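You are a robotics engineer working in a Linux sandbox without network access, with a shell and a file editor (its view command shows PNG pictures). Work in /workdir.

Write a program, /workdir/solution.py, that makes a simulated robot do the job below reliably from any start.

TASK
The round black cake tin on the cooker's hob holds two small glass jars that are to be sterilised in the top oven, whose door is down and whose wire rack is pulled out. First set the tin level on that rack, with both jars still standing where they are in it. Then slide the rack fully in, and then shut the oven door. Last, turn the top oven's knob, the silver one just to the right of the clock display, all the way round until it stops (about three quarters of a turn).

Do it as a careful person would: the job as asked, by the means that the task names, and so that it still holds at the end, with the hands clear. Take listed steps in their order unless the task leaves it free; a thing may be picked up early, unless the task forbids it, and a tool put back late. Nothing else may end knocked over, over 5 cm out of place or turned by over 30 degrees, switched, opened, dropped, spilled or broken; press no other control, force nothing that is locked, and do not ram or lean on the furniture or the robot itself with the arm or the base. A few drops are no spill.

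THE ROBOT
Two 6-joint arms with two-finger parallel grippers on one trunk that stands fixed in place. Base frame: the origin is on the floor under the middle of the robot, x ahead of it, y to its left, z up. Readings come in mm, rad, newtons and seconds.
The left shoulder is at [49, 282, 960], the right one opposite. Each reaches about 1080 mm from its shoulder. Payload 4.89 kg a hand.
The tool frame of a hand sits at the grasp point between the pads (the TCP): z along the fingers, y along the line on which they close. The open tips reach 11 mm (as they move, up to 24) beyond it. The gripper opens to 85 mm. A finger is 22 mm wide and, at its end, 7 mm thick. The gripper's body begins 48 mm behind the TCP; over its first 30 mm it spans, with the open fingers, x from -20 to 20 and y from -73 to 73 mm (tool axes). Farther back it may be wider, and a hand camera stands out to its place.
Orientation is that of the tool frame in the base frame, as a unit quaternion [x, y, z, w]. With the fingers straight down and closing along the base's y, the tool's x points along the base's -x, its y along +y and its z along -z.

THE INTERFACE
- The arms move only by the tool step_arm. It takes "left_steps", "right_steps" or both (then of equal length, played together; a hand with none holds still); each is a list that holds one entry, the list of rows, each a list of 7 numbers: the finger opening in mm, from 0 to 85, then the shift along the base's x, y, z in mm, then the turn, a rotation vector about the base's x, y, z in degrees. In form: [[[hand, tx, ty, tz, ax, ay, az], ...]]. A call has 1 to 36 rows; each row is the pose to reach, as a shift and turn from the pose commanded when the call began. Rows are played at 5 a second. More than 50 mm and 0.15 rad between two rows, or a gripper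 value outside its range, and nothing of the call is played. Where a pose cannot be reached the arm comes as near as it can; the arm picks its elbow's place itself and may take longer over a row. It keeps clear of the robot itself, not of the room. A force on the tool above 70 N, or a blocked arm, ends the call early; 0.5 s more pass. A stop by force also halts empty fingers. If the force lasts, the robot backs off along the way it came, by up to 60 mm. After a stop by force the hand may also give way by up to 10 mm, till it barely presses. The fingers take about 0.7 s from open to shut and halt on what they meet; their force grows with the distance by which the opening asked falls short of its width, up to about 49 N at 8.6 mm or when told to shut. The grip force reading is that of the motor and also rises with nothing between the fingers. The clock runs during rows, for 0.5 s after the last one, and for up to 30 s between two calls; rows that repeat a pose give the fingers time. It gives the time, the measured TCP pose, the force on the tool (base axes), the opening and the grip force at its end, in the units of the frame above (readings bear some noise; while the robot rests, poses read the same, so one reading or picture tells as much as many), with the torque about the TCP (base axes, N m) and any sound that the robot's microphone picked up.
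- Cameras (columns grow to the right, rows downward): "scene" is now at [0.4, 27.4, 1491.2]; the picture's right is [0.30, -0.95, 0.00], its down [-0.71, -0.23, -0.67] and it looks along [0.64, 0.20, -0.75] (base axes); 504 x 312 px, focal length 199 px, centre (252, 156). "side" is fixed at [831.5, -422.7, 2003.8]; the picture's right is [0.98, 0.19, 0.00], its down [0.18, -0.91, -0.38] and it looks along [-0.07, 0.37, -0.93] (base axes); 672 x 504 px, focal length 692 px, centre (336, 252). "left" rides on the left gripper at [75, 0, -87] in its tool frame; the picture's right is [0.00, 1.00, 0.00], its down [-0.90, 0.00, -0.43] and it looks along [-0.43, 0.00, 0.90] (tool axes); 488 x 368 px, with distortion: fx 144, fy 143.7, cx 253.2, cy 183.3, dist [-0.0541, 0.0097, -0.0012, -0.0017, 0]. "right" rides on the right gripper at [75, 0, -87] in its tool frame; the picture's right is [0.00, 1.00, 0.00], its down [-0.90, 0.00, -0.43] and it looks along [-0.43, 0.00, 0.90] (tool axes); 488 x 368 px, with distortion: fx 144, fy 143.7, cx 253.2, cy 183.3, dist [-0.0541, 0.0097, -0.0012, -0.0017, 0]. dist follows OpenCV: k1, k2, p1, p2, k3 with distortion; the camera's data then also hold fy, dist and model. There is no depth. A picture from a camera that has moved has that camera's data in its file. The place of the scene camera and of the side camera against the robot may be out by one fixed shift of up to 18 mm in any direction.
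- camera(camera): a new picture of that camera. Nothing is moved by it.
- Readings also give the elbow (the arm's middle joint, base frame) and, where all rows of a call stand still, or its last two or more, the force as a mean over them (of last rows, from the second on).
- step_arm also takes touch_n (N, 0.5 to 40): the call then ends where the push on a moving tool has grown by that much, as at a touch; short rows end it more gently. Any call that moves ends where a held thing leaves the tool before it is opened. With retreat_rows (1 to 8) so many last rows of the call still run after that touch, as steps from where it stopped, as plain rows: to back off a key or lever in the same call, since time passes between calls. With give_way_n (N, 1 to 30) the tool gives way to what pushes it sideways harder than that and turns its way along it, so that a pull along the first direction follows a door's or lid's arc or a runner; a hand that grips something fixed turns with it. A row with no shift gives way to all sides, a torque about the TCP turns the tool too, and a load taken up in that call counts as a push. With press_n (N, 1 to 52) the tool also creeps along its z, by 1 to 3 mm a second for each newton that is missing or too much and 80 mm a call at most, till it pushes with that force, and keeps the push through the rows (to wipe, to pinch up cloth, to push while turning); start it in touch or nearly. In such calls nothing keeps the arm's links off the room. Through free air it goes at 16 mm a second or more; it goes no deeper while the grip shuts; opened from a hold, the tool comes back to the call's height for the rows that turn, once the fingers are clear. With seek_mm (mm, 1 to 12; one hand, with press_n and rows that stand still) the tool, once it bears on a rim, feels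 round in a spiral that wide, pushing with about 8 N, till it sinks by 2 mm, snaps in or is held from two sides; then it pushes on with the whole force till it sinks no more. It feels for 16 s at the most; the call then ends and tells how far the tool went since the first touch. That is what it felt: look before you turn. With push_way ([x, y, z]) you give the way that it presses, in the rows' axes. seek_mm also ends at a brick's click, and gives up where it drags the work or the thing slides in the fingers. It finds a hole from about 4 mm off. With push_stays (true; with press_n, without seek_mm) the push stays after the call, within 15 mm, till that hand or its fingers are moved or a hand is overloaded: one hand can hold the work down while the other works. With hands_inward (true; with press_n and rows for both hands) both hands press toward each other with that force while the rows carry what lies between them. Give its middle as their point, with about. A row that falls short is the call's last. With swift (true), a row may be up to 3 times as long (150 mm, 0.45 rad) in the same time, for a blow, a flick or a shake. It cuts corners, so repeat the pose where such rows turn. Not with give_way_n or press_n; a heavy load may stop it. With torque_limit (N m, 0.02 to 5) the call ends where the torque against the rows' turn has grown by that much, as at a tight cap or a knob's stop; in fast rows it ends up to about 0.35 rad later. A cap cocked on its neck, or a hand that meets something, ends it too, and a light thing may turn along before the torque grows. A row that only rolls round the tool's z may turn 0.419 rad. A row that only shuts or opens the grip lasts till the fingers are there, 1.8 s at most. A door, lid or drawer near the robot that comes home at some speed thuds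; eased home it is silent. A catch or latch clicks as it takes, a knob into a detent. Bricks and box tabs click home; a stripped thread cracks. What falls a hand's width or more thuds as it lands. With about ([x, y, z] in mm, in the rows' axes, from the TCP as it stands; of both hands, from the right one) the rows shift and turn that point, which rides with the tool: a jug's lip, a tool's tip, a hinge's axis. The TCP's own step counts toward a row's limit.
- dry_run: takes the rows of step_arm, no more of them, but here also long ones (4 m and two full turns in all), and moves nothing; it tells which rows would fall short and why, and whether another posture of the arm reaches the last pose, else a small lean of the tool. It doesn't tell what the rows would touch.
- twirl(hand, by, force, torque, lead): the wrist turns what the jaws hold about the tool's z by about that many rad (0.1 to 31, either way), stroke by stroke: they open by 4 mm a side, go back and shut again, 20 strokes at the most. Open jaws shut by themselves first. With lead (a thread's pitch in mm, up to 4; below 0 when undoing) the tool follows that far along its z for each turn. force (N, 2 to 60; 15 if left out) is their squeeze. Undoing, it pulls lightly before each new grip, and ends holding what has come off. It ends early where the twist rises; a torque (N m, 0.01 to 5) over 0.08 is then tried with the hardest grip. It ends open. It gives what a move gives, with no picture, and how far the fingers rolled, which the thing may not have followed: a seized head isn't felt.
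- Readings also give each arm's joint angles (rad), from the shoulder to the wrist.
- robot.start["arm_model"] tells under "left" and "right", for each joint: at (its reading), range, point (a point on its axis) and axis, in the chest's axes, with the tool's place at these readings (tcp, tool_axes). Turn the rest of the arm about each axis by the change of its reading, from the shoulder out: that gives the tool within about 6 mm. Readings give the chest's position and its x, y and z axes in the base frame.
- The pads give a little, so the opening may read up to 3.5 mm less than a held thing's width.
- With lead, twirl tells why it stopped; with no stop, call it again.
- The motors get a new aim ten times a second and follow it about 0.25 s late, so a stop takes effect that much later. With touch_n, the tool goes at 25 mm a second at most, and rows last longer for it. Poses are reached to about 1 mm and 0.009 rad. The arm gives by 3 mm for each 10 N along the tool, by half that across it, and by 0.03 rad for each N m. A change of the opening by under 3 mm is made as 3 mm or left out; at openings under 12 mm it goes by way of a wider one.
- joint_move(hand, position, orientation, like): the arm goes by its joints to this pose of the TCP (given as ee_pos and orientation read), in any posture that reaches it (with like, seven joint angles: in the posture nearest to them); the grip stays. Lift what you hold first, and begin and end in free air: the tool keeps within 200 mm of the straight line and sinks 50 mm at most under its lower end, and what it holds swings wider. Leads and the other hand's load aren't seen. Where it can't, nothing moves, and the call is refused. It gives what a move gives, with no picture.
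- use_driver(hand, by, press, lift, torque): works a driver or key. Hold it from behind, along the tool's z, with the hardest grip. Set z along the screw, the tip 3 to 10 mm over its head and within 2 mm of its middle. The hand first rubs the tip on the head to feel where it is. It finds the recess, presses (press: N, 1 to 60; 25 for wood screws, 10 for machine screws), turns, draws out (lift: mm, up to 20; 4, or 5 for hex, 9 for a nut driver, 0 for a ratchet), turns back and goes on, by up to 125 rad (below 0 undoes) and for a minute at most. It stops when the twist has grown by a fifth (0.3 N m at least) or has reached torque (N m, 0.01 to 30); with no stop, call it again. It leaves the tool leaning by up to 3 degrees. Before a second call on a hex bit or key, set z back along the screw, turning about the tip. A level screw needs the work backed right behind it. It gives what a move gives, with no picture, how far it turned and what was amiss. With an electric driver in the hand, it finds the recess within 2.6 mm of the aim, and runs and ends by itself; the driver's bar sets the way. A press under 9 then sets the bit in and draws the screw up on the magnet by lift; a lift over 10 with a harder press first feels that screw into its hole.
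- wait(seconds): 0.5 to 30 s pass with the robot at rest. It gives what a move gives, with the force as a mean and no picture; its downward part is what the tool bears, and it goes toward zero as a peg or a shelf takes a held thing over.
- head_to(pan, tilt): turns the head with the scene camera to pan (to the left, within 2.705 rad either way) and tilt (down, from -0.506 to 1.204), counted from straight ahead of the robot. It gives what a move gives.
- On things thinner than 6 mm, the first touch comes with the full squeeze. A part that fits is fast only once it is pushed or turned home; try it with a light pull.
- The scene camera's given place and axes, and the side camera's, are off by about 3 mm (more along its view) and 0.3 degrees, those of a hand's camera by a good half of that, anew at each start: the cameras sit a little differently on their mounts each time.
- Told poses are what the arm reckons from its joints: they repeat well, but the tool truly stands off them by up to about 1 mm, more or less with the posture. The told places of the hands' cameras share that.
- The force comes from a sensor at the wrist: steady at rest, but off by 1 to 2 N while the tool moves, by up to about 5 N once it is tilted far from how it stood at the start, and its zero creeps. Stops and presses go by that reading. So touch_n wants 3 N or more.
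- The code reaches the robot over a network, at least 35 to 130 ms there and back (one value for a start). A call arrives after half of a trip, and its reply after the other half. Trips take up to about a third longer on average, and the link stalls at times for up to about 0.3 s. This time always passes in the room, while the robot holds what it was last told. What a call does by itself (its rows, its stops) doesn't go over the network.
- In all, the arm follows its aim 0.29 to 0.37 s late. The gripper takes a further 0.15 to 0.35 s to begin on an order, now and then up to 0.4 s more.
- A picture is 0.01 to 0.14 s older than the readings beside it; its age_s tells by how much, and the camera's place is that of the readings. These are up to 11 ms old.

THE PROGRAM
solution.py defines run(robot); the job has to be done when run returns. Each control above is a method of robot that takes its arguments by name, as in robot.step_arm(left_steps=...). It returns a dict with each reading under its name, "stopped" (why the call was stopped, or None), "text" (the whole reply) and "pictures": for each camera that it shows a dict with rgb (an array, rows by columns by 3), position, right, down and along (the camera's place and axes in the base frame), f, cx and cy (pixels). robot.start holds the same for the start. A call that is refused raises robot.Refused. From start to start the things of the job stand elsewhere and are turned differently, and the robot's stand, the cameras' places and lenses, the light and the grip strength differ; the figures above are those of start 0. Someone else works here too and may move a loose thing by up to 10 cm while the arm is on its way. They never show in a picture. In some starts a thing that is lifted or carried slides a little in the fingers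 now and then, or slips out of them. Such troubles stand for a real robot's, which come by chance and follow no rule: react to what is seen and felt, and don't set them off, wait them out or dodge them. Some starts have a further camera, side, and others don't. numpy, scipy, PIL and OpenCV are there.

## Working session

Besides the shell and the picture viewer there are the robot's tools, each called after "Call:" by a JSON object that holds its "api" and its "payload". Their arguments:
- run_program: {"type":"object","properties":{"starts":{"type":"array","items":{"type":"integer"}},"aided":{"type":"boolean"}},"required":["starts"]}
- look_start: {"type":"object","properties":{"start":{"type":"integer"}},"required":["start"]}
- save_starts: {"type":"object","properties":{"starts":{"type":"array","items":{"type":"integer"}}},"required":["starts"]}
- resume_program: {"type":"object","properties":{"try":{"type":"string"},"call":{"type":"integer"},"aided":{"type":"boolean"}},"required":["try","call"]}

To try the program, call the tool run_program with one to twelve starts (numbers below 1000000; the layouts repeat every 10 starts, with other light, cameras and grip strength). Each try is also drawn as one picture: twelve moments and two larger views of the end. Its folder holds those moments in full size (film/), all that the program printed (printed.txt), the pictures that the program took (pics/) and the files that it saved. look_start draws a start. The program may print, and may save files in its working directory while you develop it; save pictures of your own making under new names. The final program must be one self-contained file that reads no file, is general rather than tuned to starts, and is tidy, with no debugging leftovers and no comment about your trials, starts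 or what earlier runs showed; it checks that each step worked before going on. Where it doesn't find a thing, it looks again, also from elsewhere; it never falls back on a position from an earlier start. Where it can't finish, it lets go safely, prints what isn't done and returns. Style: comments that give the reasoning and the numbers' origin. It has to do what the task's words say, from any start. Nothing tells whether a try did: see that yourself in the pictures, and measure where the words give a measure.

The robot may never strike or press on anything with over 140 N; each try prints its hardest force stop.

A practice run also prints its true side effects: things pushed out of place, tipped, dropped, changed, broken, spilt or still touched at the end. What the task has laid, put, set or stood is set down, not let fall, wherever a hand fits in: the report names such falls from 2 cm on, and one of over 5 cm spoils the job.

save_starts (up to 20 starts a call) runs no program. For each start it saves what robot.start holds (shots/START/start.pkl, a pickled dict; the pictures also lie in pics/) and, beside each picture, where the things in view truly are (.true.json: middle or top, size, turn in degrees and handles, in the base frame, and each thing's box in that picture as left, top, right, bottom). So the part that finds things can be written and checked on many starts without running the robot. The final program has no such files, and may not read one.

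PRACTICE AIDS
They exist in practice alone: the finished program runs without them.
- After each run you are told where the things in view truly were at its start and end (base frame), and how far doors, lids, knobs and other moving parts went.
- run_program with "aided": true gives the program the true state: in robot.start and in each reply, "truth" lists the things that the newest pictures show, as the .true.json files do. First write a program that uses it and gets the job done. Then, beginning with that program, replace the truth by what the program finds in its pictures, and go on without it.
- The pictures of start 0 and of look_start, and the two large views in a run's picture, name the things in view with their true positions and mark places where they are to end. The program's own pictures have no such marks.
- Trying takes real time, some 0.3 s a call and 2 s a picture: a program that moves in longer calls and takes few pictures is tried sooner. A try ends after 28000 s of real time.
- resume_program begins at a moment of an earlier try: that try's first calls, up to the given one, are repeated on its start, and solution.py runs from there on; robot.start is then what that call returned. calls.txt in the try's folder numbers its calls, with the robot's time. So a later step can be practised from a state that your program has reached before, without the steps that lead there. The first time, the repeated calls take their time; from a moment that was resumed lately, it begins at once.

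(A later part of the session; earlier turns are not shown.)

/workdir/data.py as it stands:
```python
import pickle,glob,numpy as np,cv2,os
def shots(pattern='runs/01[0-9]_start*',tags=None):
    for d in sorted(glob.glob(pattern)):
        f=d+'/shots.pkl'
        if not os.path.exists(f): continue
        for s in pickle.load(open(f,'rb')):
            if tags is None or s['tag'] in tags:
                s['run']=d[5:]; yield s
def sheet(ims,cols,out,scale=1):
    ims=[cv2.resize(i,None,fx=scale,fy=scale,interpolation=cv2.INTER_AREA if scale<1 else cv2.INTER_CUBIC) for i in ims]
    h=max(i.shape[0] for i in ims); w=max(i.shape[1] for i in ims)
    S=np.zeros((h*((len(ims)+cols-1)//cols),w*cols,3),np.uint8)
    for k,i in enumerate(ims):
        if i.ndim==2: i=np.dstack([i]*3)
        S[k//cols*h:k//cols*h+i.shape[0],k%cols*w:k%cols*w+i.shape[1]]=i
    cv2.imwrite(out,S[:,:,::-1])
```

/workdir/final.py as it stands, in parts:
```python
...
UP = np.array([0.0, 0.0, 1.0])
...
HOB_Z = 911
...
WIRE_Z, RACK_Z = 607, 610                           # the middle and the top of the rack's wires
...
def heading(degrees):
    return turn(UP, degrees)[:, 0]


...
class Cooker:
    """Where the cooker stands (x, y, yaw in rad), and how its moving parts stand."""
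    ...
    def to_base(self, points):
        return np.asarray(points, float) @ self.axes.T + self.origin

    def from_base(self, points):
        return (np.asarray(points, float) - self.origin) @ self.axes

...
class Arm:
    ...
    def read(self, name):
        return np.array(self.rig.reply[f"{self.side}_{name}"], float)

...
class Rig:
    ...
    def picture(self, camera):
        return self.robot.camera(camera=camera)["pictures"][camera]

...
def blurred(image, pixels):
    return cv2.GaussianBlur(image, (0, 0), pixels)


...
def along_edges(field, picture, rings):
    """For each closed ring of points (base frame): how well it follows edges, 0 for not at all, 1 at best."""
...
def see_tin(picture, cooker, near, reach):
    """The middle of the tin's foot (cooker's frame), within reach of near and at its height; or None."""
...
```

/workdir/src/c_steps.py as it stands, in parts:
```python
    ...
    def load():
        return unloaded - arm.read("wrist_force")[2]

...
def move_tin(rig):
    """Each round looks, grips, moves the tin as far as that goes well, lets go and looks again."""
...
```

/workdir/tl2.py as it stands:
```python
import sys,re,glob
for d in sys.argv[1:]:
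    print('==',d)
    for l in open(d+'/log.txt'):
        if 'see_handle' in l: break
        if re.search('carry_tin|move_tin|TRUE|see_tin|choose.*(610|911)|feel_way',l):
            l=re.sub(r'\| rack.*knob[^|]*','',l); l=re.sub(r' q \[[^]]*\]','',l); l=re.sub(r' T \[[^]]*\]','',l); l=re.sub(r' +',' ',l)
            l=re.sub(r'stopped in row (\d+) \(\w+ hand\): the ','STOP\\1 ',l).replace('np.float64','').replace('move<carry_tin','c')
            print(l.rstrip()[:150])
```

Call:
{"api": "run_program", "payload": {"starts": [21,23,30,11,13,24,26,28], "aided": true}}

```text
start 21: the program ran to its end; ended at 195 s after 61 calls; force stops 0; side effects: none; picture: runs/018_start21/film.png
truly, at the start (base frame, mm): cake tin middle [790.0, -483.0, 948.0], turned 180.0 degrees; top oven rack top [650.0, -390.0, 610.0], turned -90.0 degrees; top oven rack middle [649.0, -390.0, 606.0], slid to 260.0 (shut 0.0, open 260.0); top oven door middle [529.0, -390.0, 553.0], turned to 88.0 degrees (shut 0.0, open 88.0); top oven knob middle [623.0, -565.0, 842.0], turned to -0.0 degrees (shut 0.0, open 280.0); main oven knob middle [622.0, -635.0, 842.0], turned to -0.0 degrees (shut 0.0, open 280.0); yoghurt jar middle [790.0, -515.0, 949.0], turned 180.0 degrees; yoghurt jar middle [790.0, -451.0, 949.0], turned 180.0 degrees; rear right ring knob middle [623.0, -355.0, 842.0], turned to -0.0 degrees (shut 0.0, open 200.0); front left ring knob middle [623.0, -145.0, 842.0], turned to -0.0 degrees (shut 0.0, open 200.0)
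truly, at the end (base frame, mm): cake tin middle [882.0, -387.0, 647.0], turned -178.0 degrees; top oven rack middle [909.0, -390.0, 606.0], slid to -0.0 (shut 0.0, open 260.0); top oven door middle [644.0, -390.0, 670.0], turned to 0.0 degrees (shut 0.0, open 88.0); top oven knob middle [623.0, -565.0, 842.0], turned to 280.0 degrees (shut 0.0, open 280.0)
truly, parts that move: top oven rack slides from 0 (shut) to 260 (open) mm: 260 at the start, -0 to 260 on the way, -0 at the end; top oven door turns from 0 (shut) to 88 (open) degrees: 88 at the start, -0 to 88 on the way, 0 at the end; top oven knob turns from 0 (shut) to 280 (open) degrees: -0 at the start, -0 to 280 on the way, 280 at the end; main oven knob turns from 0 (shut) to 280 (open) degrees: -0 at the start, -0 to -0 on the way, -0 at the end; rear right ring knob turns from 0 (shut) to 200 (open) degrees: -0 at the start, -0 to -0 on the way, -0 at the end; front left ring knob turns from 0 (shut) to 200 (open) degrees: -0 at the start, -0 to -0 on the way, -0 at the end; rear left ring knob turns from 0 (shut) to 200 (open) degrees: -0 at the start, -0 to -0 on the way, -0 at the end; front right ring knob turns from 0 (shut) to 200 (open) degrees: -0 at the start, -0 to -0 on the way, -0 at the end
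The tin is in the oven, the door is shut and the knob is at its stop.

start 23: the program ran to its end; ended at 232 s after 67 calls; force stops 0; side effects: none; picture: runs/018_start23/film.png
truly, at the start (base frame, mm): cake tin middle [790.0, -580.0, 948.0], turned -180.0 degrees; top oven rack top [650.0, -490.0, 610.0], turned -90.0 degrees; top oven rack middle [649.0, -490.0, 606.0], slid to 260.0 (shut 0.0, open 260.0); top oven door middle [529.0, -490.0, 553.0], turned to 88.0 degrees (shut 0.0, open 88.0); top oven knob middle [623.0, -665.0, 842.0], turned to -0.0 degrees (shut 0.0, open 280.0); front left ring knob middle [623.0, -245.0, 842.0], turned to -0.0 degrees (shut 0.0, open 200.0); rear right ring knob middle [623.0, -455.0, 842.0], turned to -0.0 degrees (shut 0.0, open 200.0); rear left ring knob middle [623.0, -385.0, 842.0], turned to -0.0 degrees (shut 0.0, open 200.0); front right ring knob middle [623.0, -315.0, 842.0], turned to 0.0 degrees (shut 0.0, open 200.0); yoghurt jar middle [790.0, -548.0, 949.0], turned -180.0 degrees; yoghurt jar middle [790.0, -612.0, 949.0], turned 180.0 degrees
truly, at the end (base frame, mm): cake tin middle [884.0, -488.0, 647.0], turned 178.0 degrees; top oven rack middle [909.0, -490.0, 606.0], slid to 0.0 (shut 0.0, open 260.0); top oven door middle [644.0, -490.0, 670.0], turned to 0.0 degrees (shut 0.0, open 88.0); top oven knob middle [623.0, -665.0, 842.0], turned to 280.0 degrees (shut 0.0, open 280.0)
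truly, parts that move: top oven rack slides from 0 (shut) to 260 (open) mm: 260 at the start, -0 to 260 on the way, 0 at the end; top oven door turns from 0 (shut) to 88 (open) degrees: 88 at the start, -0 to 88 on the way, 0 at the end; top oven knob turns from 0 (shut) to 280 (open) degrees: -0 at the start, -0 to 280 on the way, 280 at the end; front left ring knob turns from 0 (shut) to 200 (open) degrees: -0 at the start, -0 to -0 on the way, -0 at the end; rear right ring knob turns from 0 (shut) to 200 (open) degrees: -0 at the start, -0 to -0 on the way, -0 at the end; rear left ring knob turns from 0 (shut) to 200 (open) degrees: -0 at the start, -0 to -0 on the way, -0 at the end; front right ring knob turns from 0 (shut) to 200 (open) degrees: 0 at the start, 0 to 0 on the way, 0 at the end; main oven knob turns from 0 (shut) to 280 (open) degrees: -0 at the start, -0 to -0 on the way, -0 at the end
The tin is in the oven, the door is shut and the knob is at its stop.

start 30: the program ran to its end; ended at 181 s after 59 calls; force stops 0; side effects: none; picture: runs/018_start30/film.png
truly, at the start (base frame, mm): cake tin middle [966.0, 151.0, 948.0], turned -135.0 degrees; top oven rack top [806.0, 113.0, 610.0], turned -45.0 degrees; top oven rack middle [805.0, 112.0, 606.0], slid to 260.0 (shut 0.0, open 260.0); top oven door middle [720.0, 27.0, 553.0], turned to 88.0 degrees (shut 0.0, open 88.0); top oven knob middle [911.0, -30.0, 842.0], turned to -0.0 degrees (shut 0.0, open 280.0); front left ring knob middle [614.0, 267.0, 842.0], turned to -0.0 degrees (shut 0.0, open 200.0); front right ring knob middle [663.0, 218.0, 842.0], turned to -0.0 degrees (shut 0.0, open 200.0); rear left ring knob middle [713.0, 168.0, 842.0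], turned to -0.0 degrees (shut 0.0, open 200.0); rear right ring knob middle [762.0, 119.0, 842.0], turned to -0.0 degrees (shut 0.0, open 200.0)
truly, at the end (base frame, mm): cake tin middle [950.0, 256.0, 647.0], turned -117.0 degrees; top oven rack top [990.0, 297.0, 610.0], turned -45.0 degrees; top oven rack middle [989.0, 296.0, 606.0], slid to 0.0 (shut 0.0, open 260.0); top oven door middle [802.0, 109.0, 670.0], turned to 0.0 degrees (shut 0.0, open 88.0); top oven knob middle [911.0, -30.0, 842.0], turned to 280.0 degrees (shut 0.0, open 280.0); socket tower middle [523.0, 778.0, 1031.0], turned -75.0 degrees; front left ring knob middle [614.0, 267.0, 842.0], turned to -0.0 degrees (shut 0.0, open 200.0); telephone box middle [721.0, 764.0, 1052.0], turned -115.0 degrees; end unit drawer middle [581.0, 637.0, 772.0], slid to 0.0 (shut 0.0, open 450.0); front right ring knob middle [663.0, 218.0, 842.0], turned to -0.0 degrees (shut 0.0, open 200.0); socket tower cord middle [776.0, 711.0, 925.0]; charging lead middle [364.0, 767.0, 834.0]
truly, parts that move: top oven rack slides from 0 (shut) to 260 (open) mm: 260 at the start, -0 to 260 on the way, 0 at the end; top oven door turns from 0 (shut) to 88 (open) degrees: 88 at the start, -0 to 88 on the way, 0 at the end; top oven knob turns from 0 (shut) to 280 (open) degrees: -0 at the start, -0 to 280 on the way, 280 at the end; front left ring knob turns from 0 (shut) to 200 (open) degrees: -0 at the start, -0 to -0 on the way, -0 at the end; front right ring knob turns from 0 (shut) to 200 (open) degrees: -0 at the start, -0 to -0 on the way, -0 at the end; rear left ring knob turns from 0 (shut) to 200 (open) degrees: -0 at the start, -0 to -0 on the way, -0 at the end; rear right ring knob turns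 from 0 (shut) to 200 (open) degrees: -0 at the start, -0 to -0 on the way, -0 at the end; end unit drawer slides from 0 (shut) to 450 (open) mm: 0 at the start, 0 to 0 on the way, 0 at the end
The tin is in the oven, the door is shut and the knob is at its stop.

start 11: the program ran to its end; ended at 205 s after 62 calls; force stops 0; side effects: none; picture: runs/018_start11/film.png
truly, at the start (base frame, mm): cake tin middle [790.0, -483.0, 948.0], turned 180.0 degrees; top oven rack top [650.0, -390.0, 610.0], turned -90.0 degrees; top oven rack middle [649.0, -390.0, 606.0], slid to 260.0 (shut 0.0, open 260.0); top oven door middle [529.0, -390.0, 553.0], turned to 88.0 degrees (shut 0.0, open 88.0); top oven knob middle [623.0, -565.0, 842.0], turned to -0.0 degrees (shut 0.0, open 280.0); main oven knob middle [622.0, -635.0, 842.0], turned to -0.0 degrees (shut 0.0, open 280.0); front left ring knob middle [623.0, -145.0, 842.0], turned to -0.0 degrees (shut 0.0, open 200.0); front right ring knob middle [623.0, -215.0, 842.0], turned to -0.0 degrees (shut 0.0, open 200.0); rear right ring knob middle [623.0, -355.0, 842.0], turned to -0.0 degrees (shut 0.0, open 200.0); yoghurt jar middle [790.0, -515.0, 949.0], turned 180.0 degrees; yoghurt jar middle [790.0, -451.0, 949.0], turned 180.0 degrees; rear left ring knob middle [623.0, -285.0, 842.0], turned to 0.0 degrees (shut 0.0, open 200.0)
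truly, at the end (base frame, mm): cake tin middle [885.0, -386.0, 647.0], turned -178.0 degrees; top oven rack middle [909.0, -390.0, 606.0], slid to -0.0 (shut 0.0, open 260.0); top oven door middle [644.0, -390.0, 670.0], turned to 0.0 degrees (shut 0.0, open 88.0); top oven knob middle [623.0, -565.0, 842.0], turned to 280.0 degrees (shut 0.0, open 280.0)
truly, parts that move: top oven rack slides from 0 (shut) to 260 (open) mm: 260 at the start, -0 to 260 on the way, -0 at the end; top oven door turns from 0 (shut) to 88 (open) degrees: 88 at the start, -0 to 88 on the way, 0 at the end; top oven knob turns from 0 (shut) to 280 (open) degrees: -0 at the start, -0 to 280 on the way, 280 at the end; main oven knob turns from 0 (shut) to 280 (open) degrees: -0 at the start, -0 to -0 on the way, -0 at the end; front left ring knob turns from 0 (shut) to 200 (open) degrees: -0 at the start, -0 to -0 on the way, -0 at the end; front right ring knob turns from 0 (shut) to 200 (open) degrees: -0 at the start, -0 to -0 on the way, -0 at the end; rear right ring knob turns from 0 (shut) to 200 (open) degrees: -0 at the start, -0 to -0 on the way, -0 at the end; rear left ring knob turns from 0 (shut) to 200 (open) degrees: 0 at the start, 0 to 0 on the way, 0 at the end
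The tin is in the oven, the door is shut and the knob is at its stop.

start 13: the program ran to its end; ended at 244 s after 68 calls; force stops 0; side effects: none; picture: runs/018_start13/film.png
truly, at the start (base frame, mm): cake tin middle [790.0, -580.0, 948.0], turned -180.0 degrees; top oven rack top [650.0, -490.0, 610.0], turned -90.0 degrees; top oven rack middle [649.0, -490.0, 606.0], slid to 260.0 (shut 0.0, open 260.0); top oven door middle [529.0, -490.0, 553.0], turned to 88.0 degrees (shut 0.0, open 88.0); top oven knob middle [623.0, -665.0, 842.0], turned to -0.0 degrees (shut 0.0, open 280.0); rear right ring knob middle [623.0, -455.0, 842.0], turned to -0.0 degrees (shut 0.0, open 200.0); rear left ring knob middle [623.0, -385.0, 842.0], turned to -0.0 degrees (shut 0.0, open 200.0); front left ring knob middle [623.0, -245.0, 842.0], turned to -0.0 degrees (shut 0.0, open 200.0); front right ring knob middle [623.0, -315.0, 842.0], turned to -0.0 degrees (shut 0.0, open 200.0); yoghurt jar middle [790.0, -548.0, 949.0], turned -180.0 degrees; yoghurt jar middle [790.0, -612.0, 949.0], turned 180.0 degrees; main oven knob middle [623.0, -735.0, 842.0], turned to -0.0 degrees (shut 0.0, open 280.0)
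truly, at the end (base frame, mm): cake tin middle [878.0, -495.0, 647.0], turned 180.0 degrees; top oven rack middle [909.0, -490.0, 606.0], slid to -0.0 (shut 0.0, open 260.0); top oven door middle [644.0, -490.0, 670.0], turned to 0.0 degrees (shut 0.0, open 88.0); top oven knob middle [623.0, -665.0, 842.0], turned to 280.0 degrees (shut 0.0, open 280.0)
truly, parts that move: top oven rack slides from 0 (shut) to 260 (open) mm: 260 at the start, -0 to 260 on the way, -0 at the end; top oven door turns from 0 (shut) to 88 (open) degrees: 88 at the start, -0 to 88 on the way, 0 at the end; top oven knob turns from 0 (shut) to 280 (open) degrees: -0 at the start, -0 to 280 on the way, 280 at the end; rear right ring knob turns from 0 (shut) to 200 (open) degrees: -0 at the start, -0 to -0 on the way, -0 at the end; rear left ring knob turns from 0 (shut) to 200 (open) degrees: -0 at the start, -0 to -0 on the way, -0 at the end; front left ring knob turns from 0 (shut) to 200 (open) degrees: -0 at the start, -0 to -0 on the way, -0 at the end; front right ring knob turns from 0 (shut) to 200 (open) degrees: -0 at the start, -0 to -0 on the way, -0 at the end; main oven knob turns from 0 (shut) to 280 (open) degrees: -0 at the start, -0 to -0 on the way, -0 at the end
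The tin is in the oven, the door is shut and the knob is at its stop.

start 24: the program ran to its end; ended at 173 s after 58 calls; force stops 0; side effects: none; picture: runs/018_start24/film.png
truly, at the start (base frame, mm): cake tin middle [925.0, 105.0, 948.0], turned -135.0 degrees; top oven rack top [771.0, 148.0, 610.0], turned -45.0 degrees; top oven rack middle [770.0, 148.0, 606.0], slid to 260.0 (shut 0.0, open 260.0); top oven door middle [685.0, 63.0, 553.0], turned to 88.0 degrees (shut 0.0, open 88.0); top oven knob middle [875.0, 5.0, 842.0], turned to 0.0 degrees (shut 0.0, open 280.0); front left ring knob middle [578.0, 302.0, 842.0], turned to -0.0 degrees (shut 0.0, open 200.0); front right ring knob middle [628.0, 253.0, 842.0], turned to -0.0 degrees (shut 0.0, open 200.0); rear left ring knob middle [677.0, 203.0, 842.0], turned to -0.0 degrees (shut 0.0, open 200.0); rear right ring knob middle [727.0, 154.0, 842.0], turned to -0.0 degrees (shut 0.0, open 200.0); yoghurt jar middle [902.0, 127.0, 949.0], turned -135.0 degrees
truly, at the end (base frame, mm): cake tin middle [951.0, 327.0, 647.0], turned -134.0 degrees; top oven rack middle [954.0, 332.0, 606.0], slid to 0.0 (shut 0.0, open 260.0); top oven door middle [767.0, 144.0, 670.0], turned to 0.0 degrees (shut 0.0, open 88.0); top oven knob middle [875.0, 5.0, 842.0], turned to 280.0 degrees (shut 0.0, open 280.0); front left ring knob middle [578.0, 302.0, 842.0], turned to -0.0 degrees (shut 0.0, open 200.0); socket tower middle [488.0, 813.0, 1031.0], turned -75.0 degrees; front right ring knob middle [628.0, 253.0, 842.0], turned to -0.0 degrees (shut 0.0, open 200.0); telephone box middle [686.0, 799.0, 1052.0], turned -115.0 degrees; end unit drawer middle [545.0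, 673.0, 772.0], slid to 0.0 (shut 0.0, open 450.0); socket tower cord middle [740.0, 746.0, 925.0]; rear left ring knob middle [677.0, 203.0, 842.0], turned to -0.0 degrees (shut 0.0, open 200.0)
truly, parts that move: top oven rack slides from 0 (shut) to 260 (open) mm: 260 at the start, -0 to 260 on the way, 0 at the end; top oven door turns from 0 (shut) to 88 (open) degrees: 88 at the start, 0 to 88 on the way, 0 at the end; top oven knob turns from 0 (shut) to 280 (open) degrees: 0 at the start, 0 to 280 on the way, 280 at the end; front left ring knob turns from 0 (shut) to 200 (open) degrees: -0 at the start, -0 to -0 on the way, -0 at the end; front right ring knob turns from 0 (shut) to 200 (open) degrees: -0 at the start, -0 to -0 on the way, -0 at the end; rear left ring knob turns from 0 (shut) to 200 (open) degrees: -0 at the start, -0 to -0 on the way, -0 at the end; rear right ring knob turns from 0 (shut) to 200 (open) degrees: -0 at the start, -0 to -0 on the way, -0 at the end; end unit drawer slides from 0 (shut) to 450 (open) mm: 0 at the start, 0 to 0 on the way, 0 at the end
The tin is in the oven, the door is shut and the knob is at its stop.

start 26: the program ran to its end; ended at 224 s after 79 calls; force stops 0; side effects: none; picture: runs/018_start26/film.png
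truly, at the start (base frame, mm): cake tin middle [958.0, 159.0, 948.0], turned -135.0 degrees; top oven rack top [806.0, 113.0, 610.0], turned -45.0 degrees; top oven rack middle [805.0, 112.0, 606.0], slid to 260.0 (shut 0.0, open 260.0); top oven door middle [720.0, 27.0, 553.0], turned to 88.0 degrees (shut 0.0, open 88.0); top oven knob middle [911.0, -30.0, 842.0], turned to -0.0 degrees (shut 0.0, open 280.0); front left ring knob middle [614.0, 267.0, 842.0], turned to -0.0 degrees (shut 0.0, open 200.0); front right ring knob middle [663.0, 218.0, 842.0], turned to -0.0 degrees (shut 0.0, open 200.0); rear left ring knob middle [713.0, 168.0, 842.0], turned to 0.0 degrees (shut 0.0, open 200.0); rear right ring knob middle [762.0, 119.0, 842.0], turned to -0.0 degrees (shut 0.0, open 200.0); yoghurt jar middle [936.0, 182.0, 949.0], turned -135.0 degrees; yoghurt jar middle [981.0, 136.0, 949.0], turned -135.0 degrees
truly, at the end (base frame, mm): cake tin middle [981.0, 300.0, 647.0], turned -130.0 degrees; top oven rack middle [989.0, 296.0, 606.0], slid to -0.0 (shut 0.0, open 260.0); top oven door middle [802.0, 109.0, 670.0], turned to 0.0 degrees (shut 0.0, open 88.0); top oven knob middle [911.0, -30.0, 842.0], turned to 280.0 degrees (shut 0.0, open 280.0); socket tower middle [523.0, 778.0, 1031.0], turned -75.0 degrees; front left ring knob middle [614.0, 267.0, 842.0], turned to -0.0 degrees (shut 0.0, open 200.0); telephone box middle [721.0, 764.0, 1052.0], turned -115.0 degrees; end unit drawer middle [581.0, 637.0, 772.0], slid to 0.0 (shut 0.0, open 450.0); front right ring knob middle [663.0, 218.0, 842.0], turned to -0.0 degrees (shut 0.0, open 200.0); socket tower cord middle [776.0, 711.0, 925.0]; charging lead middle [364.0, 767.0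, 834.0]
truly, parts that move: top oven rack slides from 0 (shut) to 260 (open) mm: 260 at the start, -0 to 260 on the way, -0 at the end; top oven door turns from 0 (shut) to 88 (open) degrees: 88 at the start, -0 to 88 on the way, 0 at the end; top oven knob turns from 0 (shut) to 280 (open) degrees: -0 at the start, -0 to 280 on the way, 280 at the end; front left ring knob turns from 0 (shut) to 200 (open) degrees: -0 at the start, -0 to -0 on the way, -0 at the end; front right ring knob turns from 0 (shut) to 200 (open) degrees: -0 at the start, -0 to -0 on the way, -0 at the end; rear left ring knob turns from 0 (shut) to 200 (open) degrees: 0 at the start, 0 to 0 on the way, 0 at the end; rear right ring knob turns from 0 (shut) to 200 (open) degrees: -0 at the start, -0 to -0 on the way, -0 at the end; end unit drawer slides from 0 (shut) to 450 (open) mm: 0 at the start, 0 to 0 on the way, 0 at the end
The tin is in the oven, the door is shut and the knob is at its stop.

start 28: the program ran to its end; ended at 232 s after 84 calls; force stops 0; side effects: none; picture: runs/018_start28/film.png
truly, at the start (base frame, mm): cake tin middle [1063.0, 101.0, 948.0], turned -135.0 degrees; top oven rack top [841.0, 78.0, 610.0], turned -45.0 degrees; top oven rack middle [841.0, 77.0, 606.0], slid to 260.0 (shut 0.0, open 260.0); top oven door middle [756.0, -8.0, 553.0], turned to 88.0 degrees (shut 0.0, open 88.0); top oven knob middle [946.0, -65.0, 842.0], turned to -0.0 degrees (shut 0.0, open 280.0); front left ring knob middle [649.0, 232.0, 842.0], turned to -0.0 degrees (shut 0.0, open 200.0); front right ring knob middle [698.0, 182.0, 842.0], turned to -0.0 degrees (shut 0.0, open 200.0); rear left ring knob middle [748.0, 133.0,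 842.0], turned to -0.0 degrees (shut 0.0, open 200.0); rear right ring knob middle [797.0, 83.0, 842.0], turned to -0.0 degrees (shut 0.0, open 200.0)
truly, at the end (base frame, mm): cake tin middle [1018.0, 257.0, 647.0], turned -134.0 degrees; top oven rack middle [1025.0, 261.0, 606.0], slid to 0.0 (shut 0.0, open 260.0); top oven door middle [837.0, 74.0, 670.0], turned to 0.0 degrees (shut 0.0, open 88.0); top oven knob middle [946.0, -65.0, 842.0], turned to 280.0 degrees (shut 0.0, open 280.0); socket tower middle [559.0, 742.0, 1031.0], turned -75.0 degrees; telephone box middle [757.0, 728.0, 1052.0], turned -115.0 degrees; front left ring knob middle [649.0, 232.0, 842.0], turned to -0.0 degrees (shut 0.0, open 200.0); end unit drawer middle [616.0, 602.0, 772.0], slid to 0.0 (shut 0.0, open 450.0)
truly, parts that move: top oven rack slides from 0 (shut) to 260 (open) mm: 260 at the start, -0 to 260 on the way, 0 at the end; top oven door turns from 0 (shut) to 88 (open) degrees: 88 at the start, -0 to 88 on the way, 0 at the end; top oven knob turns from 0 (shut) to 280 (open) degrees: -0 at the start, -0 to 280 on the way, 280 at the end; front left ring knob turns from 0 (shut) to 200 (open) degrees: -0 at the start, -0 to -0 on the way, -0 at the end; front right ring knob turns from 0 (shut) to 200 (open) degrees: -0 at the start, -0 to -0 on the way, -0 at the end; rear left ring knob turns from 0 (shut) to 200 (open) degrees: -0 at the start, -0 to -0 on the way, -0 at the end; rear right ring knob turns from 0 (shut) to 200 (open) degrees: -0 at the start, -0 to -0 on the way, -0 at the end; end unit drawer slides from 0 (shut) to 450 (open) mm: 0 at the start, 0 to 0 on the way, 0 at the end
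The tin is in the oven, the door is shut and the knob is at its stop.
```

```bash
cd /workdir && cat > jars.py <<'E'
"""Per run: jar shifts relative to the tin in the last picture that shows all three, rounds, stops."""
import sys,pickle,glob,re,numpy as np
for d in sys.argv[1:]:
    S=pickle.load(open(d+'/shots.pkl','rb')); rel=[]
    for s in S:
        tin=[t for t in s['truth'] if t['name']=='cake tin']; J=[t for t in s['truth'] if t['name']=='yoghurt jar']
        if tin and len(J)==2:
            a=np.radians([v for k,v in tin[0].items() if k.startswith('turn')][0]); R=np.array([[np.cos(a),np.sin(a)],[-np.sin(a),np.cos(a)]])
            r=sorted([(R@(np.array(j['centre'])-tin[0]['centre'])[:2]).round().astype(int).tolist() for j in J],key=lambda v:v[1])
            r.append([j.get('tilt') for j in J]+[tin[0].get('tilt')])
            if not rel or np.abs(np.array(rel[-1][:2])-r[:2]).max()>1 or rel[-1][2]!=r[2]: rel.append(r)
    log=open(d+'/log.txt').read()
    print(d[5:],'grips',len(re.findall(r'set_grip<move_tin.* o (?:\d|1[0-4])\.\d ',log)),'handle looks',log.count('see_handle'),'feel stops',len(re.findall(r'feel_way_to.*stopped',log)),'thud',log.count('thud'),'None',log.count(' None '),rel)
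E
python jars.py runs/016_* runs/017_* runs/018_*; python tl2.py runs/018_start26 runs/018_start28 runs/018_start13 runs/018_start11| grep -v 'feel_way_to . 2 ' | cut -c1-125
```

```text
== runs/018_start26
 TRUE tin [146, -67, 948] tilt=0 | jar [147, -35, 949] tilt=0 | jar [146, -100, 949] tilt=0
 TRUE tin [141, -80, 948] tilt=0 | jar [141, -48, 949] tilt=0 | jar [141, -112, 949] tilt=0
 see_tin [146. -76.6 911. ] cpu 0.5
 choose ('left', False, ((120, -1, (30, 27, 2)), (-50, 0, 610, 0)), 25.9) 999 cpu 1.5
 TRUE tin [141, -80, 948] tilt=0 | jar [141, -48, 949] tilt=0 | jar [141, -112, 949] tilt=0
 see_tin [140.3 -79. 911. ] cpu 0.2
move<feel_way_to l 18 t 32.3 p [90.1, 7.0, 959.6] F [-0.6, -0.6, 0.4] o 26.1
set_grip<move_tin l 2 t 33.9 p [90.2, 6.9, 959.7] F [0.8, -0.9, 0.7] o 7.4
c l 2 t 36.2 p [90.6, 7.2, 973.8] F [-1.1, -0.3, -6.0] o 7.4
c l 3 t 37.8 p [90.3, 7.4, 989.0] F [0.1, 0.1, -5.7] o 7.4
c l 17 t 41.4 p [30.3, 29.1, 989.1] F [-1.6, 0.1, -1.7] o 10.9 ['STOP6 force on the tool changed by as much']
c l 17 t 42.6 p [30.4, 27.9, 989.2] F [-0.3, -1.8, -1.8] o 9.4 ['STOP3 force on the tool changed by as much']
c l 2 t 43.8 p [29.8, 28.7, 989.1] F [-1.1, 0.1, 0.3] o 9.4
c l 2 t 44.9 p [29.8, 28.4, 986.2] F [-2.1, 0.3, 1.3] o 9.4
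c l 2 t 46.0 p [29.6, 28.4, 984.2] F [-2.2, 0.6, 2.2] o 9.4
c l 2 t 47.2 p [29.7, 28.4, 982.0] F [-2.1, 0.1, 1.7] o 9.8
c l 2 t 48.3 p [29.3, 27.7, 979.3] F [-2.5, 0.4, 2.6] o 9.8
c l 2 t 49.5 p [29.4, 27.9, 978.4] F [-1.6, -1.9, 5.9] o 9.8
set_grip<move_tin l 2 t 52.8 p [29.3, 28.2, 978.0] F [-0.4, -0.5, -0.2] o 25.7
 TRUE tin [81, -58, 948] tilt=0 | jar [105, -63, 949] tilt=0 | jar [120, -114, 949] tilt=0
 see_tin [ 79.5 -57.1 911. ] cpu 0.2
 choose ('right', False, ((195, 1, (30, 27, 2)), (0, 0, 610, 0)), 33.6) 1350 cpu 0.3
 TRUE tin [81, -58, 948] tilt=0 | jar [105, -63, 949] tilt=0 | jar [120, -114, 949] tilt=0
 see_tin [ 79.1 -55.5 911. ] cpu 0.2
move<feel_way_to r 19 t 78.9 p [-17.2, -81.3, 958.3] F [-0.1, 0.1, 0.8] o 26.1
set_grip<move_tin r 2 t 80.6 p [-16.9, -81.5, 958.6] F [-0.7, -1.7, 1.3] o 6.2
c r 2 t 81.8 p [-17.6, -81.7, 971.9] F [-0.6, -0.3, -5.8] o 6.2
c r 3 t 84.3 p [-16.4, -81.2, 990.9] F [-0.4, -0.1, -5.5] o 6.2
c r 12 t 91.8 p [-171.1, -25.8, 988.9] F [0.2, -0.4, -5.2] o 6.2
c r 7 t 94.0 p [-261.4, -25.7, 989.8] F [0.1, -0.1, -5.4] o 6.2
c r 17 t 98.1 p [-261.2, -25.5, 748.1] F [0.1, 0.1, -5.1] o 6.2
c r 6 t 101.5 p [-260.5, -25.3, 687.4] F [-0.1, 0.0, -4.8] o 6.2
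c r 12 t 109.0 p [-96.2, -25.5, 688.6] F [-0.4, 0.0, -5.5] o 6.2
c r 18 t 112.7 p [-96.9, -25.5, 658.5] F [0.2, -0.5, -3.0] o 6.2 ['STOP15 force on the tool changed by as mu']
c r 2 t 113.8 p [-97.0, -25.5, 658.0] F [-2.1, -1.1, 2.9] o 6.2
c r 2 t 115.0 p [-95.6, -25.4, 658.1] F [-2.4, -1.7, 9.1] o 6.2
set_grip<move_tin r 2 t 118.0 p [-96.2, -24.9, 658.1] F [-0.1, -0.3, 0.8] o 26.1
 TRUE tin [-3, 3, 647] tilt=0 | jar [21, -2, 648] tilt=0 | jar [39, -52, 648] tilt=0
 see_tin [ -2. 4.6 610. ] cpu 0.2
 TRUE tin [-3, 3, 647] tilt=0 | jar [21, -2, 648] tilt=0 | jar [39, -52, 648] tilt=0
== runs/018_start28
 TRUE tin [164, -133, 948] tilt=0 | jar [163, -100, 949] tilt=0 | jar [163, -164, 949] tilt=0
 TRUE tin [177, -141, 948] tilt=0 | jar [178, -109, 949] tilt=0 | jar [176, -173, 949] tilt=0
 see_tin [ 183.5 -141. 911. ] cpu 0.5
 choose ('left', False, ((60, -1, (40, 22, 4)), (100, (-41.04507720967632), 911, 0)), 31.0) 46 cpu 0.1
 TRUE tin [177, -141, 948] tilt=0 | jar [178, -109, 949] tilt=0 | jar [176, -173, 949] tilt=0
 see_tin [ 179.1 -138.1 911. ] cpu 0.2
move<feel_way_to l 19 t 34.3 p [229.1, -51.5, 965.0] F [-0.7, 0.7, -0.3] o 26.1
set_grip<move_tin l 2 t 35.8 p [228.6, -51.5, 964.6] F [-2.1, -0.8, 1.3] o 8.1
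c l 9 t 38.3 p [150.1, 44.7, 964.7] F [0.6, 0.4, 6.1] o 8.1
c l 6 t 39.0 p [149.9, 45.2, 964.6] F [-0.4, -0.7, -1.1] o 8.1 ['STOP1 force on the tool changed by as much']
c l 2 t 40.0 p [150.2, 44.5, 964.6] F [-0.4, -2.2, 3.6] o 8.1
set_grip<move_tin l 2 t 42.7 p [150.1, 44.6, 964.8] F [-1.2, 1.2, -1.8] o 26.4
 TRUE tin [98, -38, 948] tilt=0 | jar [101, -6, 949] tilt=0 | jar [100, -69, 949] tilt=0
 see_tin [100.2 -35.5 911. ] cpu 0.2
 choose ('right', False, ((195, 1, (30, 27, 2)), (0, 0, 610, 0)), 31.1) 1161 cpu 0.2
 TRUE tin [98, -38, 948] tilt=0 | jar [101, -6, 949] tilt=0 | jar [100, -69, 949] tilt=0
 see_tin [ 98. -36.1 911. ] cpu 0.2
move<feel_way_to r 18 t 71.7 p [1.6, -62.0, 959.2] F [0.0, 1.6, -2.1] o 26.1
set_grip<move_tin r 2 t 73.4 p [1.9, -62.0, 959.7] F [-0.7, 1.6, -0.7] o 6.9
c r 2 t 74.5 p [0.7, -61.2, 973.3] F [0.3, 1.3, -7.9] o 6.9
c r 3 t 76.8 p [3.0, -61.9, 989.5] F [0.7, 1.8, -7.8] o 6.9
c r 13 t 84.8 p [-170.9, -25.9, 989.1] F [0.8, 1.1, -7.5] o 6.9
c r 7 t 86.9 p [-260.6, -26.5, 988.9] F [0.5, 1.2, -7.9] o 6.9
c r 17 t 90.9 p [-261.3, -25.6, 747.7] F [0.5, 1.1, -7.6] o 6.9
c r 5 t 94.2 p [-261.7, -26.1, 688.3] F [0.3, 1.1, -8.0] o 6.9
c r 13 t 101.7 p [-96.0, -25.3, 687.9] F [-0.1, 1.6, -8.0] o 6.9
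c r 17 t 105.2 p [-95.9, -25.4, 658.7] F [0.5, 1.8, -6.8] o 6.9 ['STOP15 force on the tool changed by as mu']
c r 2 t 106.3 p [-95.4, -24.9, 658.4] F [0.8, -0.2, -0.1] o 6.9
c r 2 t 107.3 p [-95.5, -25.1, 658.3] F [-2.8, -0.5, 7.8] o 6.9
set_grip<move_tin r 2 t 110.7 p [-96.4, -24.9, 658.0] F [0.4, 1.4, -2.1] o 26.4
 TRUE tin [-3, 2, 647] tilt=0 | jar [-1, 35, 648] tilt=0 | jar [-2, -30, 648] tilt=0
 see_tin [ -0.8 3.4 610. ] cpu 0.2
 TRUE tin [-3, 2, 647] tilt=0 | jar [-2, -30, 648] tilt=0 | jar [-1, 35, 648] tilt=0
== runs/018_start13
 TRUE tin [144, -89, 948] tilt=0 | jar [144, -57, 949] tilt=0 | jar [144, -121, 949] tilt=0
 TRUE tin [145, -90, 948] tilt=0 | jar [145, -58, 949] tilt=0 | jar [145, -122, 949] tilt=0
 see_tin [148.5 -90.8 911. ] cpu 0.6
 choose ('right', False, ((180, -1, (20, 29, 2)), (-25, 0, 610, 0)), 31.8) 2538 cpu 0.5
 TRUE tin [145, -90, 948] tilt=0 | jar [145, -122, 949] tilt=0 | jar [145, -58, 949] tilt=0
 see_tin [144.9 -88.2 911. ] cpu 0.2
move<feel_way_to r 19 t 62.0 p [45.2, -87.6, 957.2] F [0.3, 0.1, 0.0] o 25.8
set_grip<move_tin r 2 t 63.8 p [45.2, -87.7, 957.2] F [1.2, -0.3, 0.7] o 6.8
c r 2 t 65.1 p [45.6, -88.4, 971.7] F [0.8, 0.5, -6.5] o 6.8
c r 3 t 66.7 p [44.9, -87.6, 986.6] F [0.5, 0.6, -6.9] o 6.8
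c r 17 t 77.1 p [-174.6, -0.4, 987.3] F [0.2, 0.1, -6.3] o 6.8
c r 7 t 79.3 p [-265.0, -0.1, 987.2] F [0.6, 0.9, -6.6] o 6.8
c r 17 t 83.5 p [-264.0, -0.0, 746.0] F [0.4, 0.2, -5.8] o 6.8
c r 6 t 86.8 p [-264.6, 0.4, 685.9] F [0.5, 0.1, -6.2] o 6.8
c r 11 t 93.4 p [-124.4, -0.3, 686.2] F [0.1, 0.3, -6.3] o 6.8
c r 17 t 96.9 p [-124.1, -0.9, 656.9] F [0.5, 0.5, -4.4] o 6.8 ['STOP15 force on the tool changed by as mu']
c r 2 t 98.1 p [-124.4, -0.9, 656.3] F [-1.7, 0.8, 5.2] o 6.8
set_grip<move_tin r 2 t 100.1 p [-124.6, -0.8, 656.4] F [0.4, 0.6, -0.3] o 26.5
 TRUE tin [-26, -3, 647] tilt=0 | jar [-27, -35, 648] tilt=0 | jar [-25, 29, 648] tilt=0
 see_tin [-25.1 -1.4 610. ] cpu 0.2
 TRUE tin [-26, -3, 647] tilt=0 | jar [-27, -35, 648] tilt=0 | jar [-25, 29, 648] tilt=0
== runs/018_start11
 TRUE tin [147, -85, 948] tilt=0 | jar [147, -53, 949] tilt=0 | jar [147, -117, 949] tilt=0
 TRUE tin [138, -95, 948] tilt=0 | jar [139, -63, 949] tilt=0 | jar [138, -127, 949] tilt=0
 see_tin [143.4 -92.5 911. ] cpu 0.4
 choose ('right', False, ((180, 1, (30, 27, 2)), (-25, 0, 610, 0)), 31.4) 2754 cpu 0.7
 TRUE tin [138, -95, 948] tilt=0 | jar [139, -63, 949] tilt=0 | jar [138, -127, 949] tilt=0
 see_tin [138.7 -92.6 911. ] cpu 0.2
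move<feel_way_to r 18 t 25.5 p [39.4, -93.5, 959.9] F [0.4, 0.1, -0.3] o 25.5
set_grip<move_tin r 2 t 27.2 p [39.5, -93.9, 959.1] F [-0.7, -0.6, -0.2] o 7.5
c r 2 t 28.4 p [38.9, -92.1, 974.3] F [-0.4, 0.2, -5.9] o 7.5
c r 2 t 30.0 p [38.6, -93.0, 989.2] F [0.2, -0.2, -6.0] o 7.5
c r 17 t 40.3 p [-174.0, 0.2, 988.9] F [0.7, -0.2, -6.3] o 7.5
c r 7 t 42.5 p [-264.0, -0.1, 988.9] F [0.5, -0.1, -6.0] o 7.5
c r 17 t 46.6 p [-264.7, 0.2, 748.1] F [0.5, -0.2, -5.7] o 7.5
c r 6 t 50.0 p [-265.6, -0.7, 687.5] F [0.2, 0.1, -5.7] o 7.5
c r 11 t 56.6 p [-123.8, 0.4, 688.2] F [-0.2, -0.2, -5.9] o 7.5
c r 17 t 60.3 p [-123.5, 0.6, 658.9] F [0.9, 0.1, -3.9] o 7.5 ['STOP15 force on the tool changed by as mu']
c r 2 t 61.5 p [-123.6, 0.8, 658.0] F [-0.3, -1.0, -0.2] o 7.5
c r 2 t 62.6 p [-123.3, 0.8, 657.8] F [0.7, 0.8, 3.4] o 7.5
set_grip<move_tin r 2 t 64.6 p [-123.6, 0.7, 657.8] F [0.3, -0.0, -0.2] o 26.0
 TRUE tin [-26, 3, 647] tilt=0 | jar [-27, 34, 648] tilt=0 | jar [-26, -30, 648] tilt=0
 see_tin [-24.5 5. 610. ] cpu 0.2
 TRUE tin [-26, 3, 647] tilt=0 | jar [-27, 34, 648] tilt=0 | jar [-26, -30, 648] tilt=0Traceback (most recent call last):
  File "/workdir/jars.py", line 8, in <module>
    a=np.radians([v for k,v in tin[0].items() if k.startswith('turn')][0]); R=np.array([[np.cos(a),np.sin(a)],[-np.sin(a),np.cos(a)]])
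                 ~~~~~~~~~~~~~~~~~~~~~~~~~~~~~~~~~~~~~~~~~~~~~~~~~~~~~^^^
IndexError: list index out of range
```

```bash
cd /workdir && python - <<'E'
import data,cv2,numpy as np
ims=[]
for s in data.shots('runs/018_start26'):
    print(s['tag'],s['cam'],[ (t['name'],{k:v for k,v in t.items() if k not in('name','box')}) for t in s['truth'] if t['name'] in('yoghurt jar',)][:1])
    if s['tag']=='move_tin': ims.append(s['pic']['rgb'][:260,90:420])
data.sheet(ims,2,'v/j1.png',2)
E
```

```text
hand_pictures<find_cooker right [('yoghurt jar', {'centre': [936.0, 182.0, 949.0], 'size': [54.0, 54.0, 68.0], 'yaw': -135.0, 'tilt': 0, 'foot_top_z': [915.0, 983.0]})]
hand_pictures<find_tin right [('yoghurt jar', {'centre': [936.0, 182.0, 949.0], 'size': [54.0, 54.0, 68.0], 'yaw': -135.0, 'tilt': 0, 'foot_top_z': [915.0, 983.0]})]
move_tin left [('yoghurt jar', {'centre': [936.0, 182.0, 949.0], 'size': [54.0, 54.0, 68.0], 'yaw': -135.0, 'tilt': 0, 'foot_top_z': [915.0, 983.0]})]
move_tin left [('yoghurt jar', {'centre': [921.0, 145.0, 949.0], 'size': [54.0, 54.0, 68.0], 'yaw': -132.0, 'tilt': 0, 'foot_top_z': [915.0, 983.0]})]
move_tin right [('yoghurt jar', {'centre': [921.0, 145.0, 949.0], 'size': [54.0, 54.0, 68.0], 'yaw': -132.0, 'tilt': 0, 'foot_top_z': [915.0, 983.0]})]
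move_tin right [('yoghurt jar', {'centre': [818.0, 129.0, 648.0], 'size': [54.0, 54.0, 68.0], 'yaw': -129.0, 'tilt': 0, 'foot_top_z': [614.0, 682.0]})]
push_rack right [('yoghurt jar', {'centre': [818.0, 129.0, 648.0], 'size': [54.0, 54.0, 68.0], 'yaw': -129.0, 'tilt': 0, 'foot_top_z': [614.0, 682.0]})]
turn_knob right []
turn_knob right []
```

View /workdir/v/j1.png

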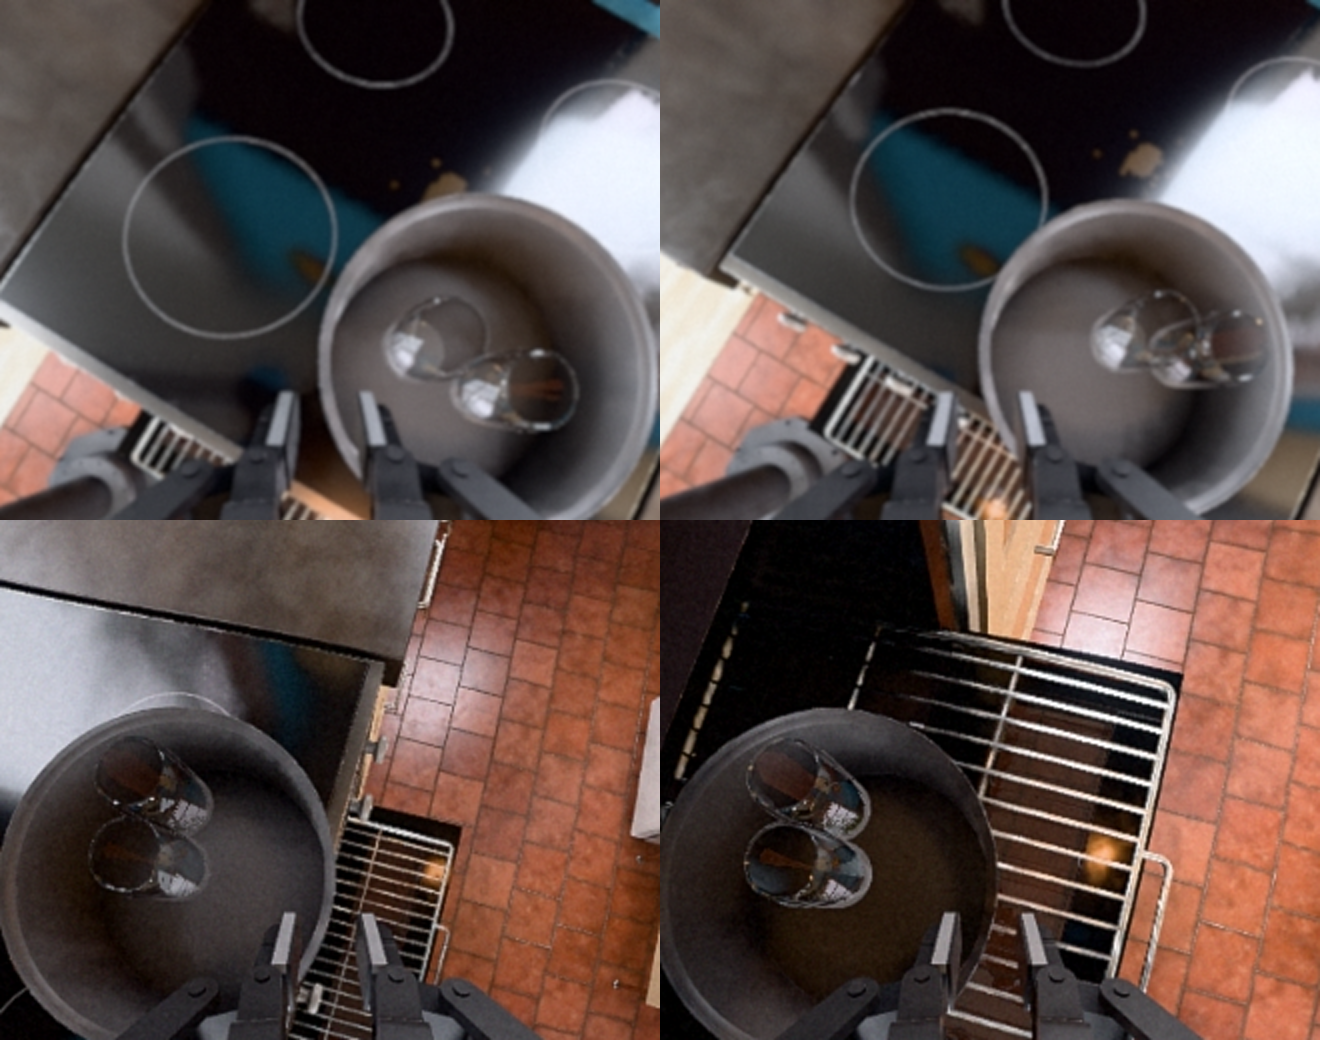

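```bash
cd /workdir && cat > jd0.py <<'E'
import numpy as np,data,pickle
exec(open('final.py').read())
D=[]
for s in data.shots('runs/01[4678]_start*'):
    if s['tag']!='move_tin': continue
    tin=[t for t in s['truth'] if t['name']=='cake tin']; J=[t for t in s['truth'] if t['name']=='yoghurt jar']
    if not tin or len(J)!=2 or tin[0]['tilt'] or any(j['tilt'] for j in J): continue
    c=Cooker(*s['cooker']); true=c.from_base(tin[0]['centre']); true[2]=HOB_Z if true[2]>800 else RACK_Z
    f=see_tin(s['pic'],c,true,60)
    if f is None: continue
    D.append(dict(run=s['run'],pic=s['pic'],cooker=c.pose,foot=f,rel=np.array([(c.from_base(j['centre'])-true)[:2] for j in J])))
pickle.dump(D,open('jd.pkl','wb')); print(len(D))
E
python jd0.py; cat > jd1.py <<'E'
import numpy as np,pickle
exec(open('final.py').read())
D=pickle.load(open('jd.pkl','rb'))
def tensor(picture,sd=0.7,si=0.9,eps=0.025):
    shades=blurred(np.log(picture['rgb'].astype(np.float32)+20),sd)
    down,right=np.gradient(shades,axis=(0,1)); slope=(right+1j*down)
    a=-(slope**2).mean(2); e=(np.abs(slope)**2).mean(2)
    a=blurred(a.real,si)+1j*blurred(a.imag,si); e=blurred(e,si)
    return a/(e+eps**2)
circle=np.array([heading(a) for a in range(0,360,8)])
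rs=np.arange(16,31,1); zs=np.arange(0,80,4); M=np.zeros((len(zs),len(rs)))
for d in D:
    c=Cooker(*d['cooker']); F=tensor(d['pic'])
    for r in d['rel']:
        p=d['foot']+[*r,0]
        rings=p+rs[None,:,None,None]*circle+zs[:,None,None,None]*UP
        M+=along_edges(F,d['pic'],c.to_base(rings))
M/=2*len(D)
np.set_printoptions(linewidth=200)
print('  ',rs)
for z,m in zip(zs[::-1],M[::-1]): print(z,(m*100).round().astype(int))
E
python jd1.py
```

```text
64
   [16 17 18 19 20 21 22 23 24 25 26 27 28 29 30]
76 [28 33 36 39 42 46 48 49 46 39 31 24 19 16 15]
72 [18 25 33 39 44 46 46 46 46 44 41 35 29 23 19]
68 [13 20 29 35 38 38 38 38 39 41 43 42 38 33 27]
64 [13 18 22 25 26 27 29 32 35 37 38 39 38 36 33]
60 [13 15 15 16 18 21 23 26 29 31 33 34 35 34 32]
56 [ 9 10 12 14 17 18 20 21 22 24 27 29 32 32 31]
52 [ 5  8 11 14 16 17 17 17 18 20 23 26 29 30 29]
48 [ 5  9 12 14 15 14 14 15 17 19 22 25 27 28 28]
44 [ 7 10 11 12 12 12 13 15 18 21 24 26 27 28 27]
40 [ 6  8  9  9 10 11 13 16 19 22 25 28 29 29 28]
36 [ 6  6  6  8 11 13 16 19 21 24 27 29 31 31 30]
32 [ 8  8  9 11 13 16 19 22 24 26 29 31 32 32 31]
28 [11 14 16 18 20 21 23 24 26 28 30 32 33 33 32]
24 [14 19 24 28 29 30 29 29 29 30 32 33 34 34 32]
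20 [13 21 29 34 38 39 38 36 35 34 34 34 35 34 32]
16 [12 19 27 34 40 44 45 45 43 41 39 37 36 34 31]
12 [13 18 24 30 37 43 47 50 50 49 46 43 39 34 30]
8 [16 19 22 27 32 38 44 49 52 53 51 48 43 37 30]
4 [19 21 24 27 30 35 39 44 48 50 50 48 44 38 32]
0 [20 22 25 28 31 34 37 39 42 43 44 43 40 37 33]
```

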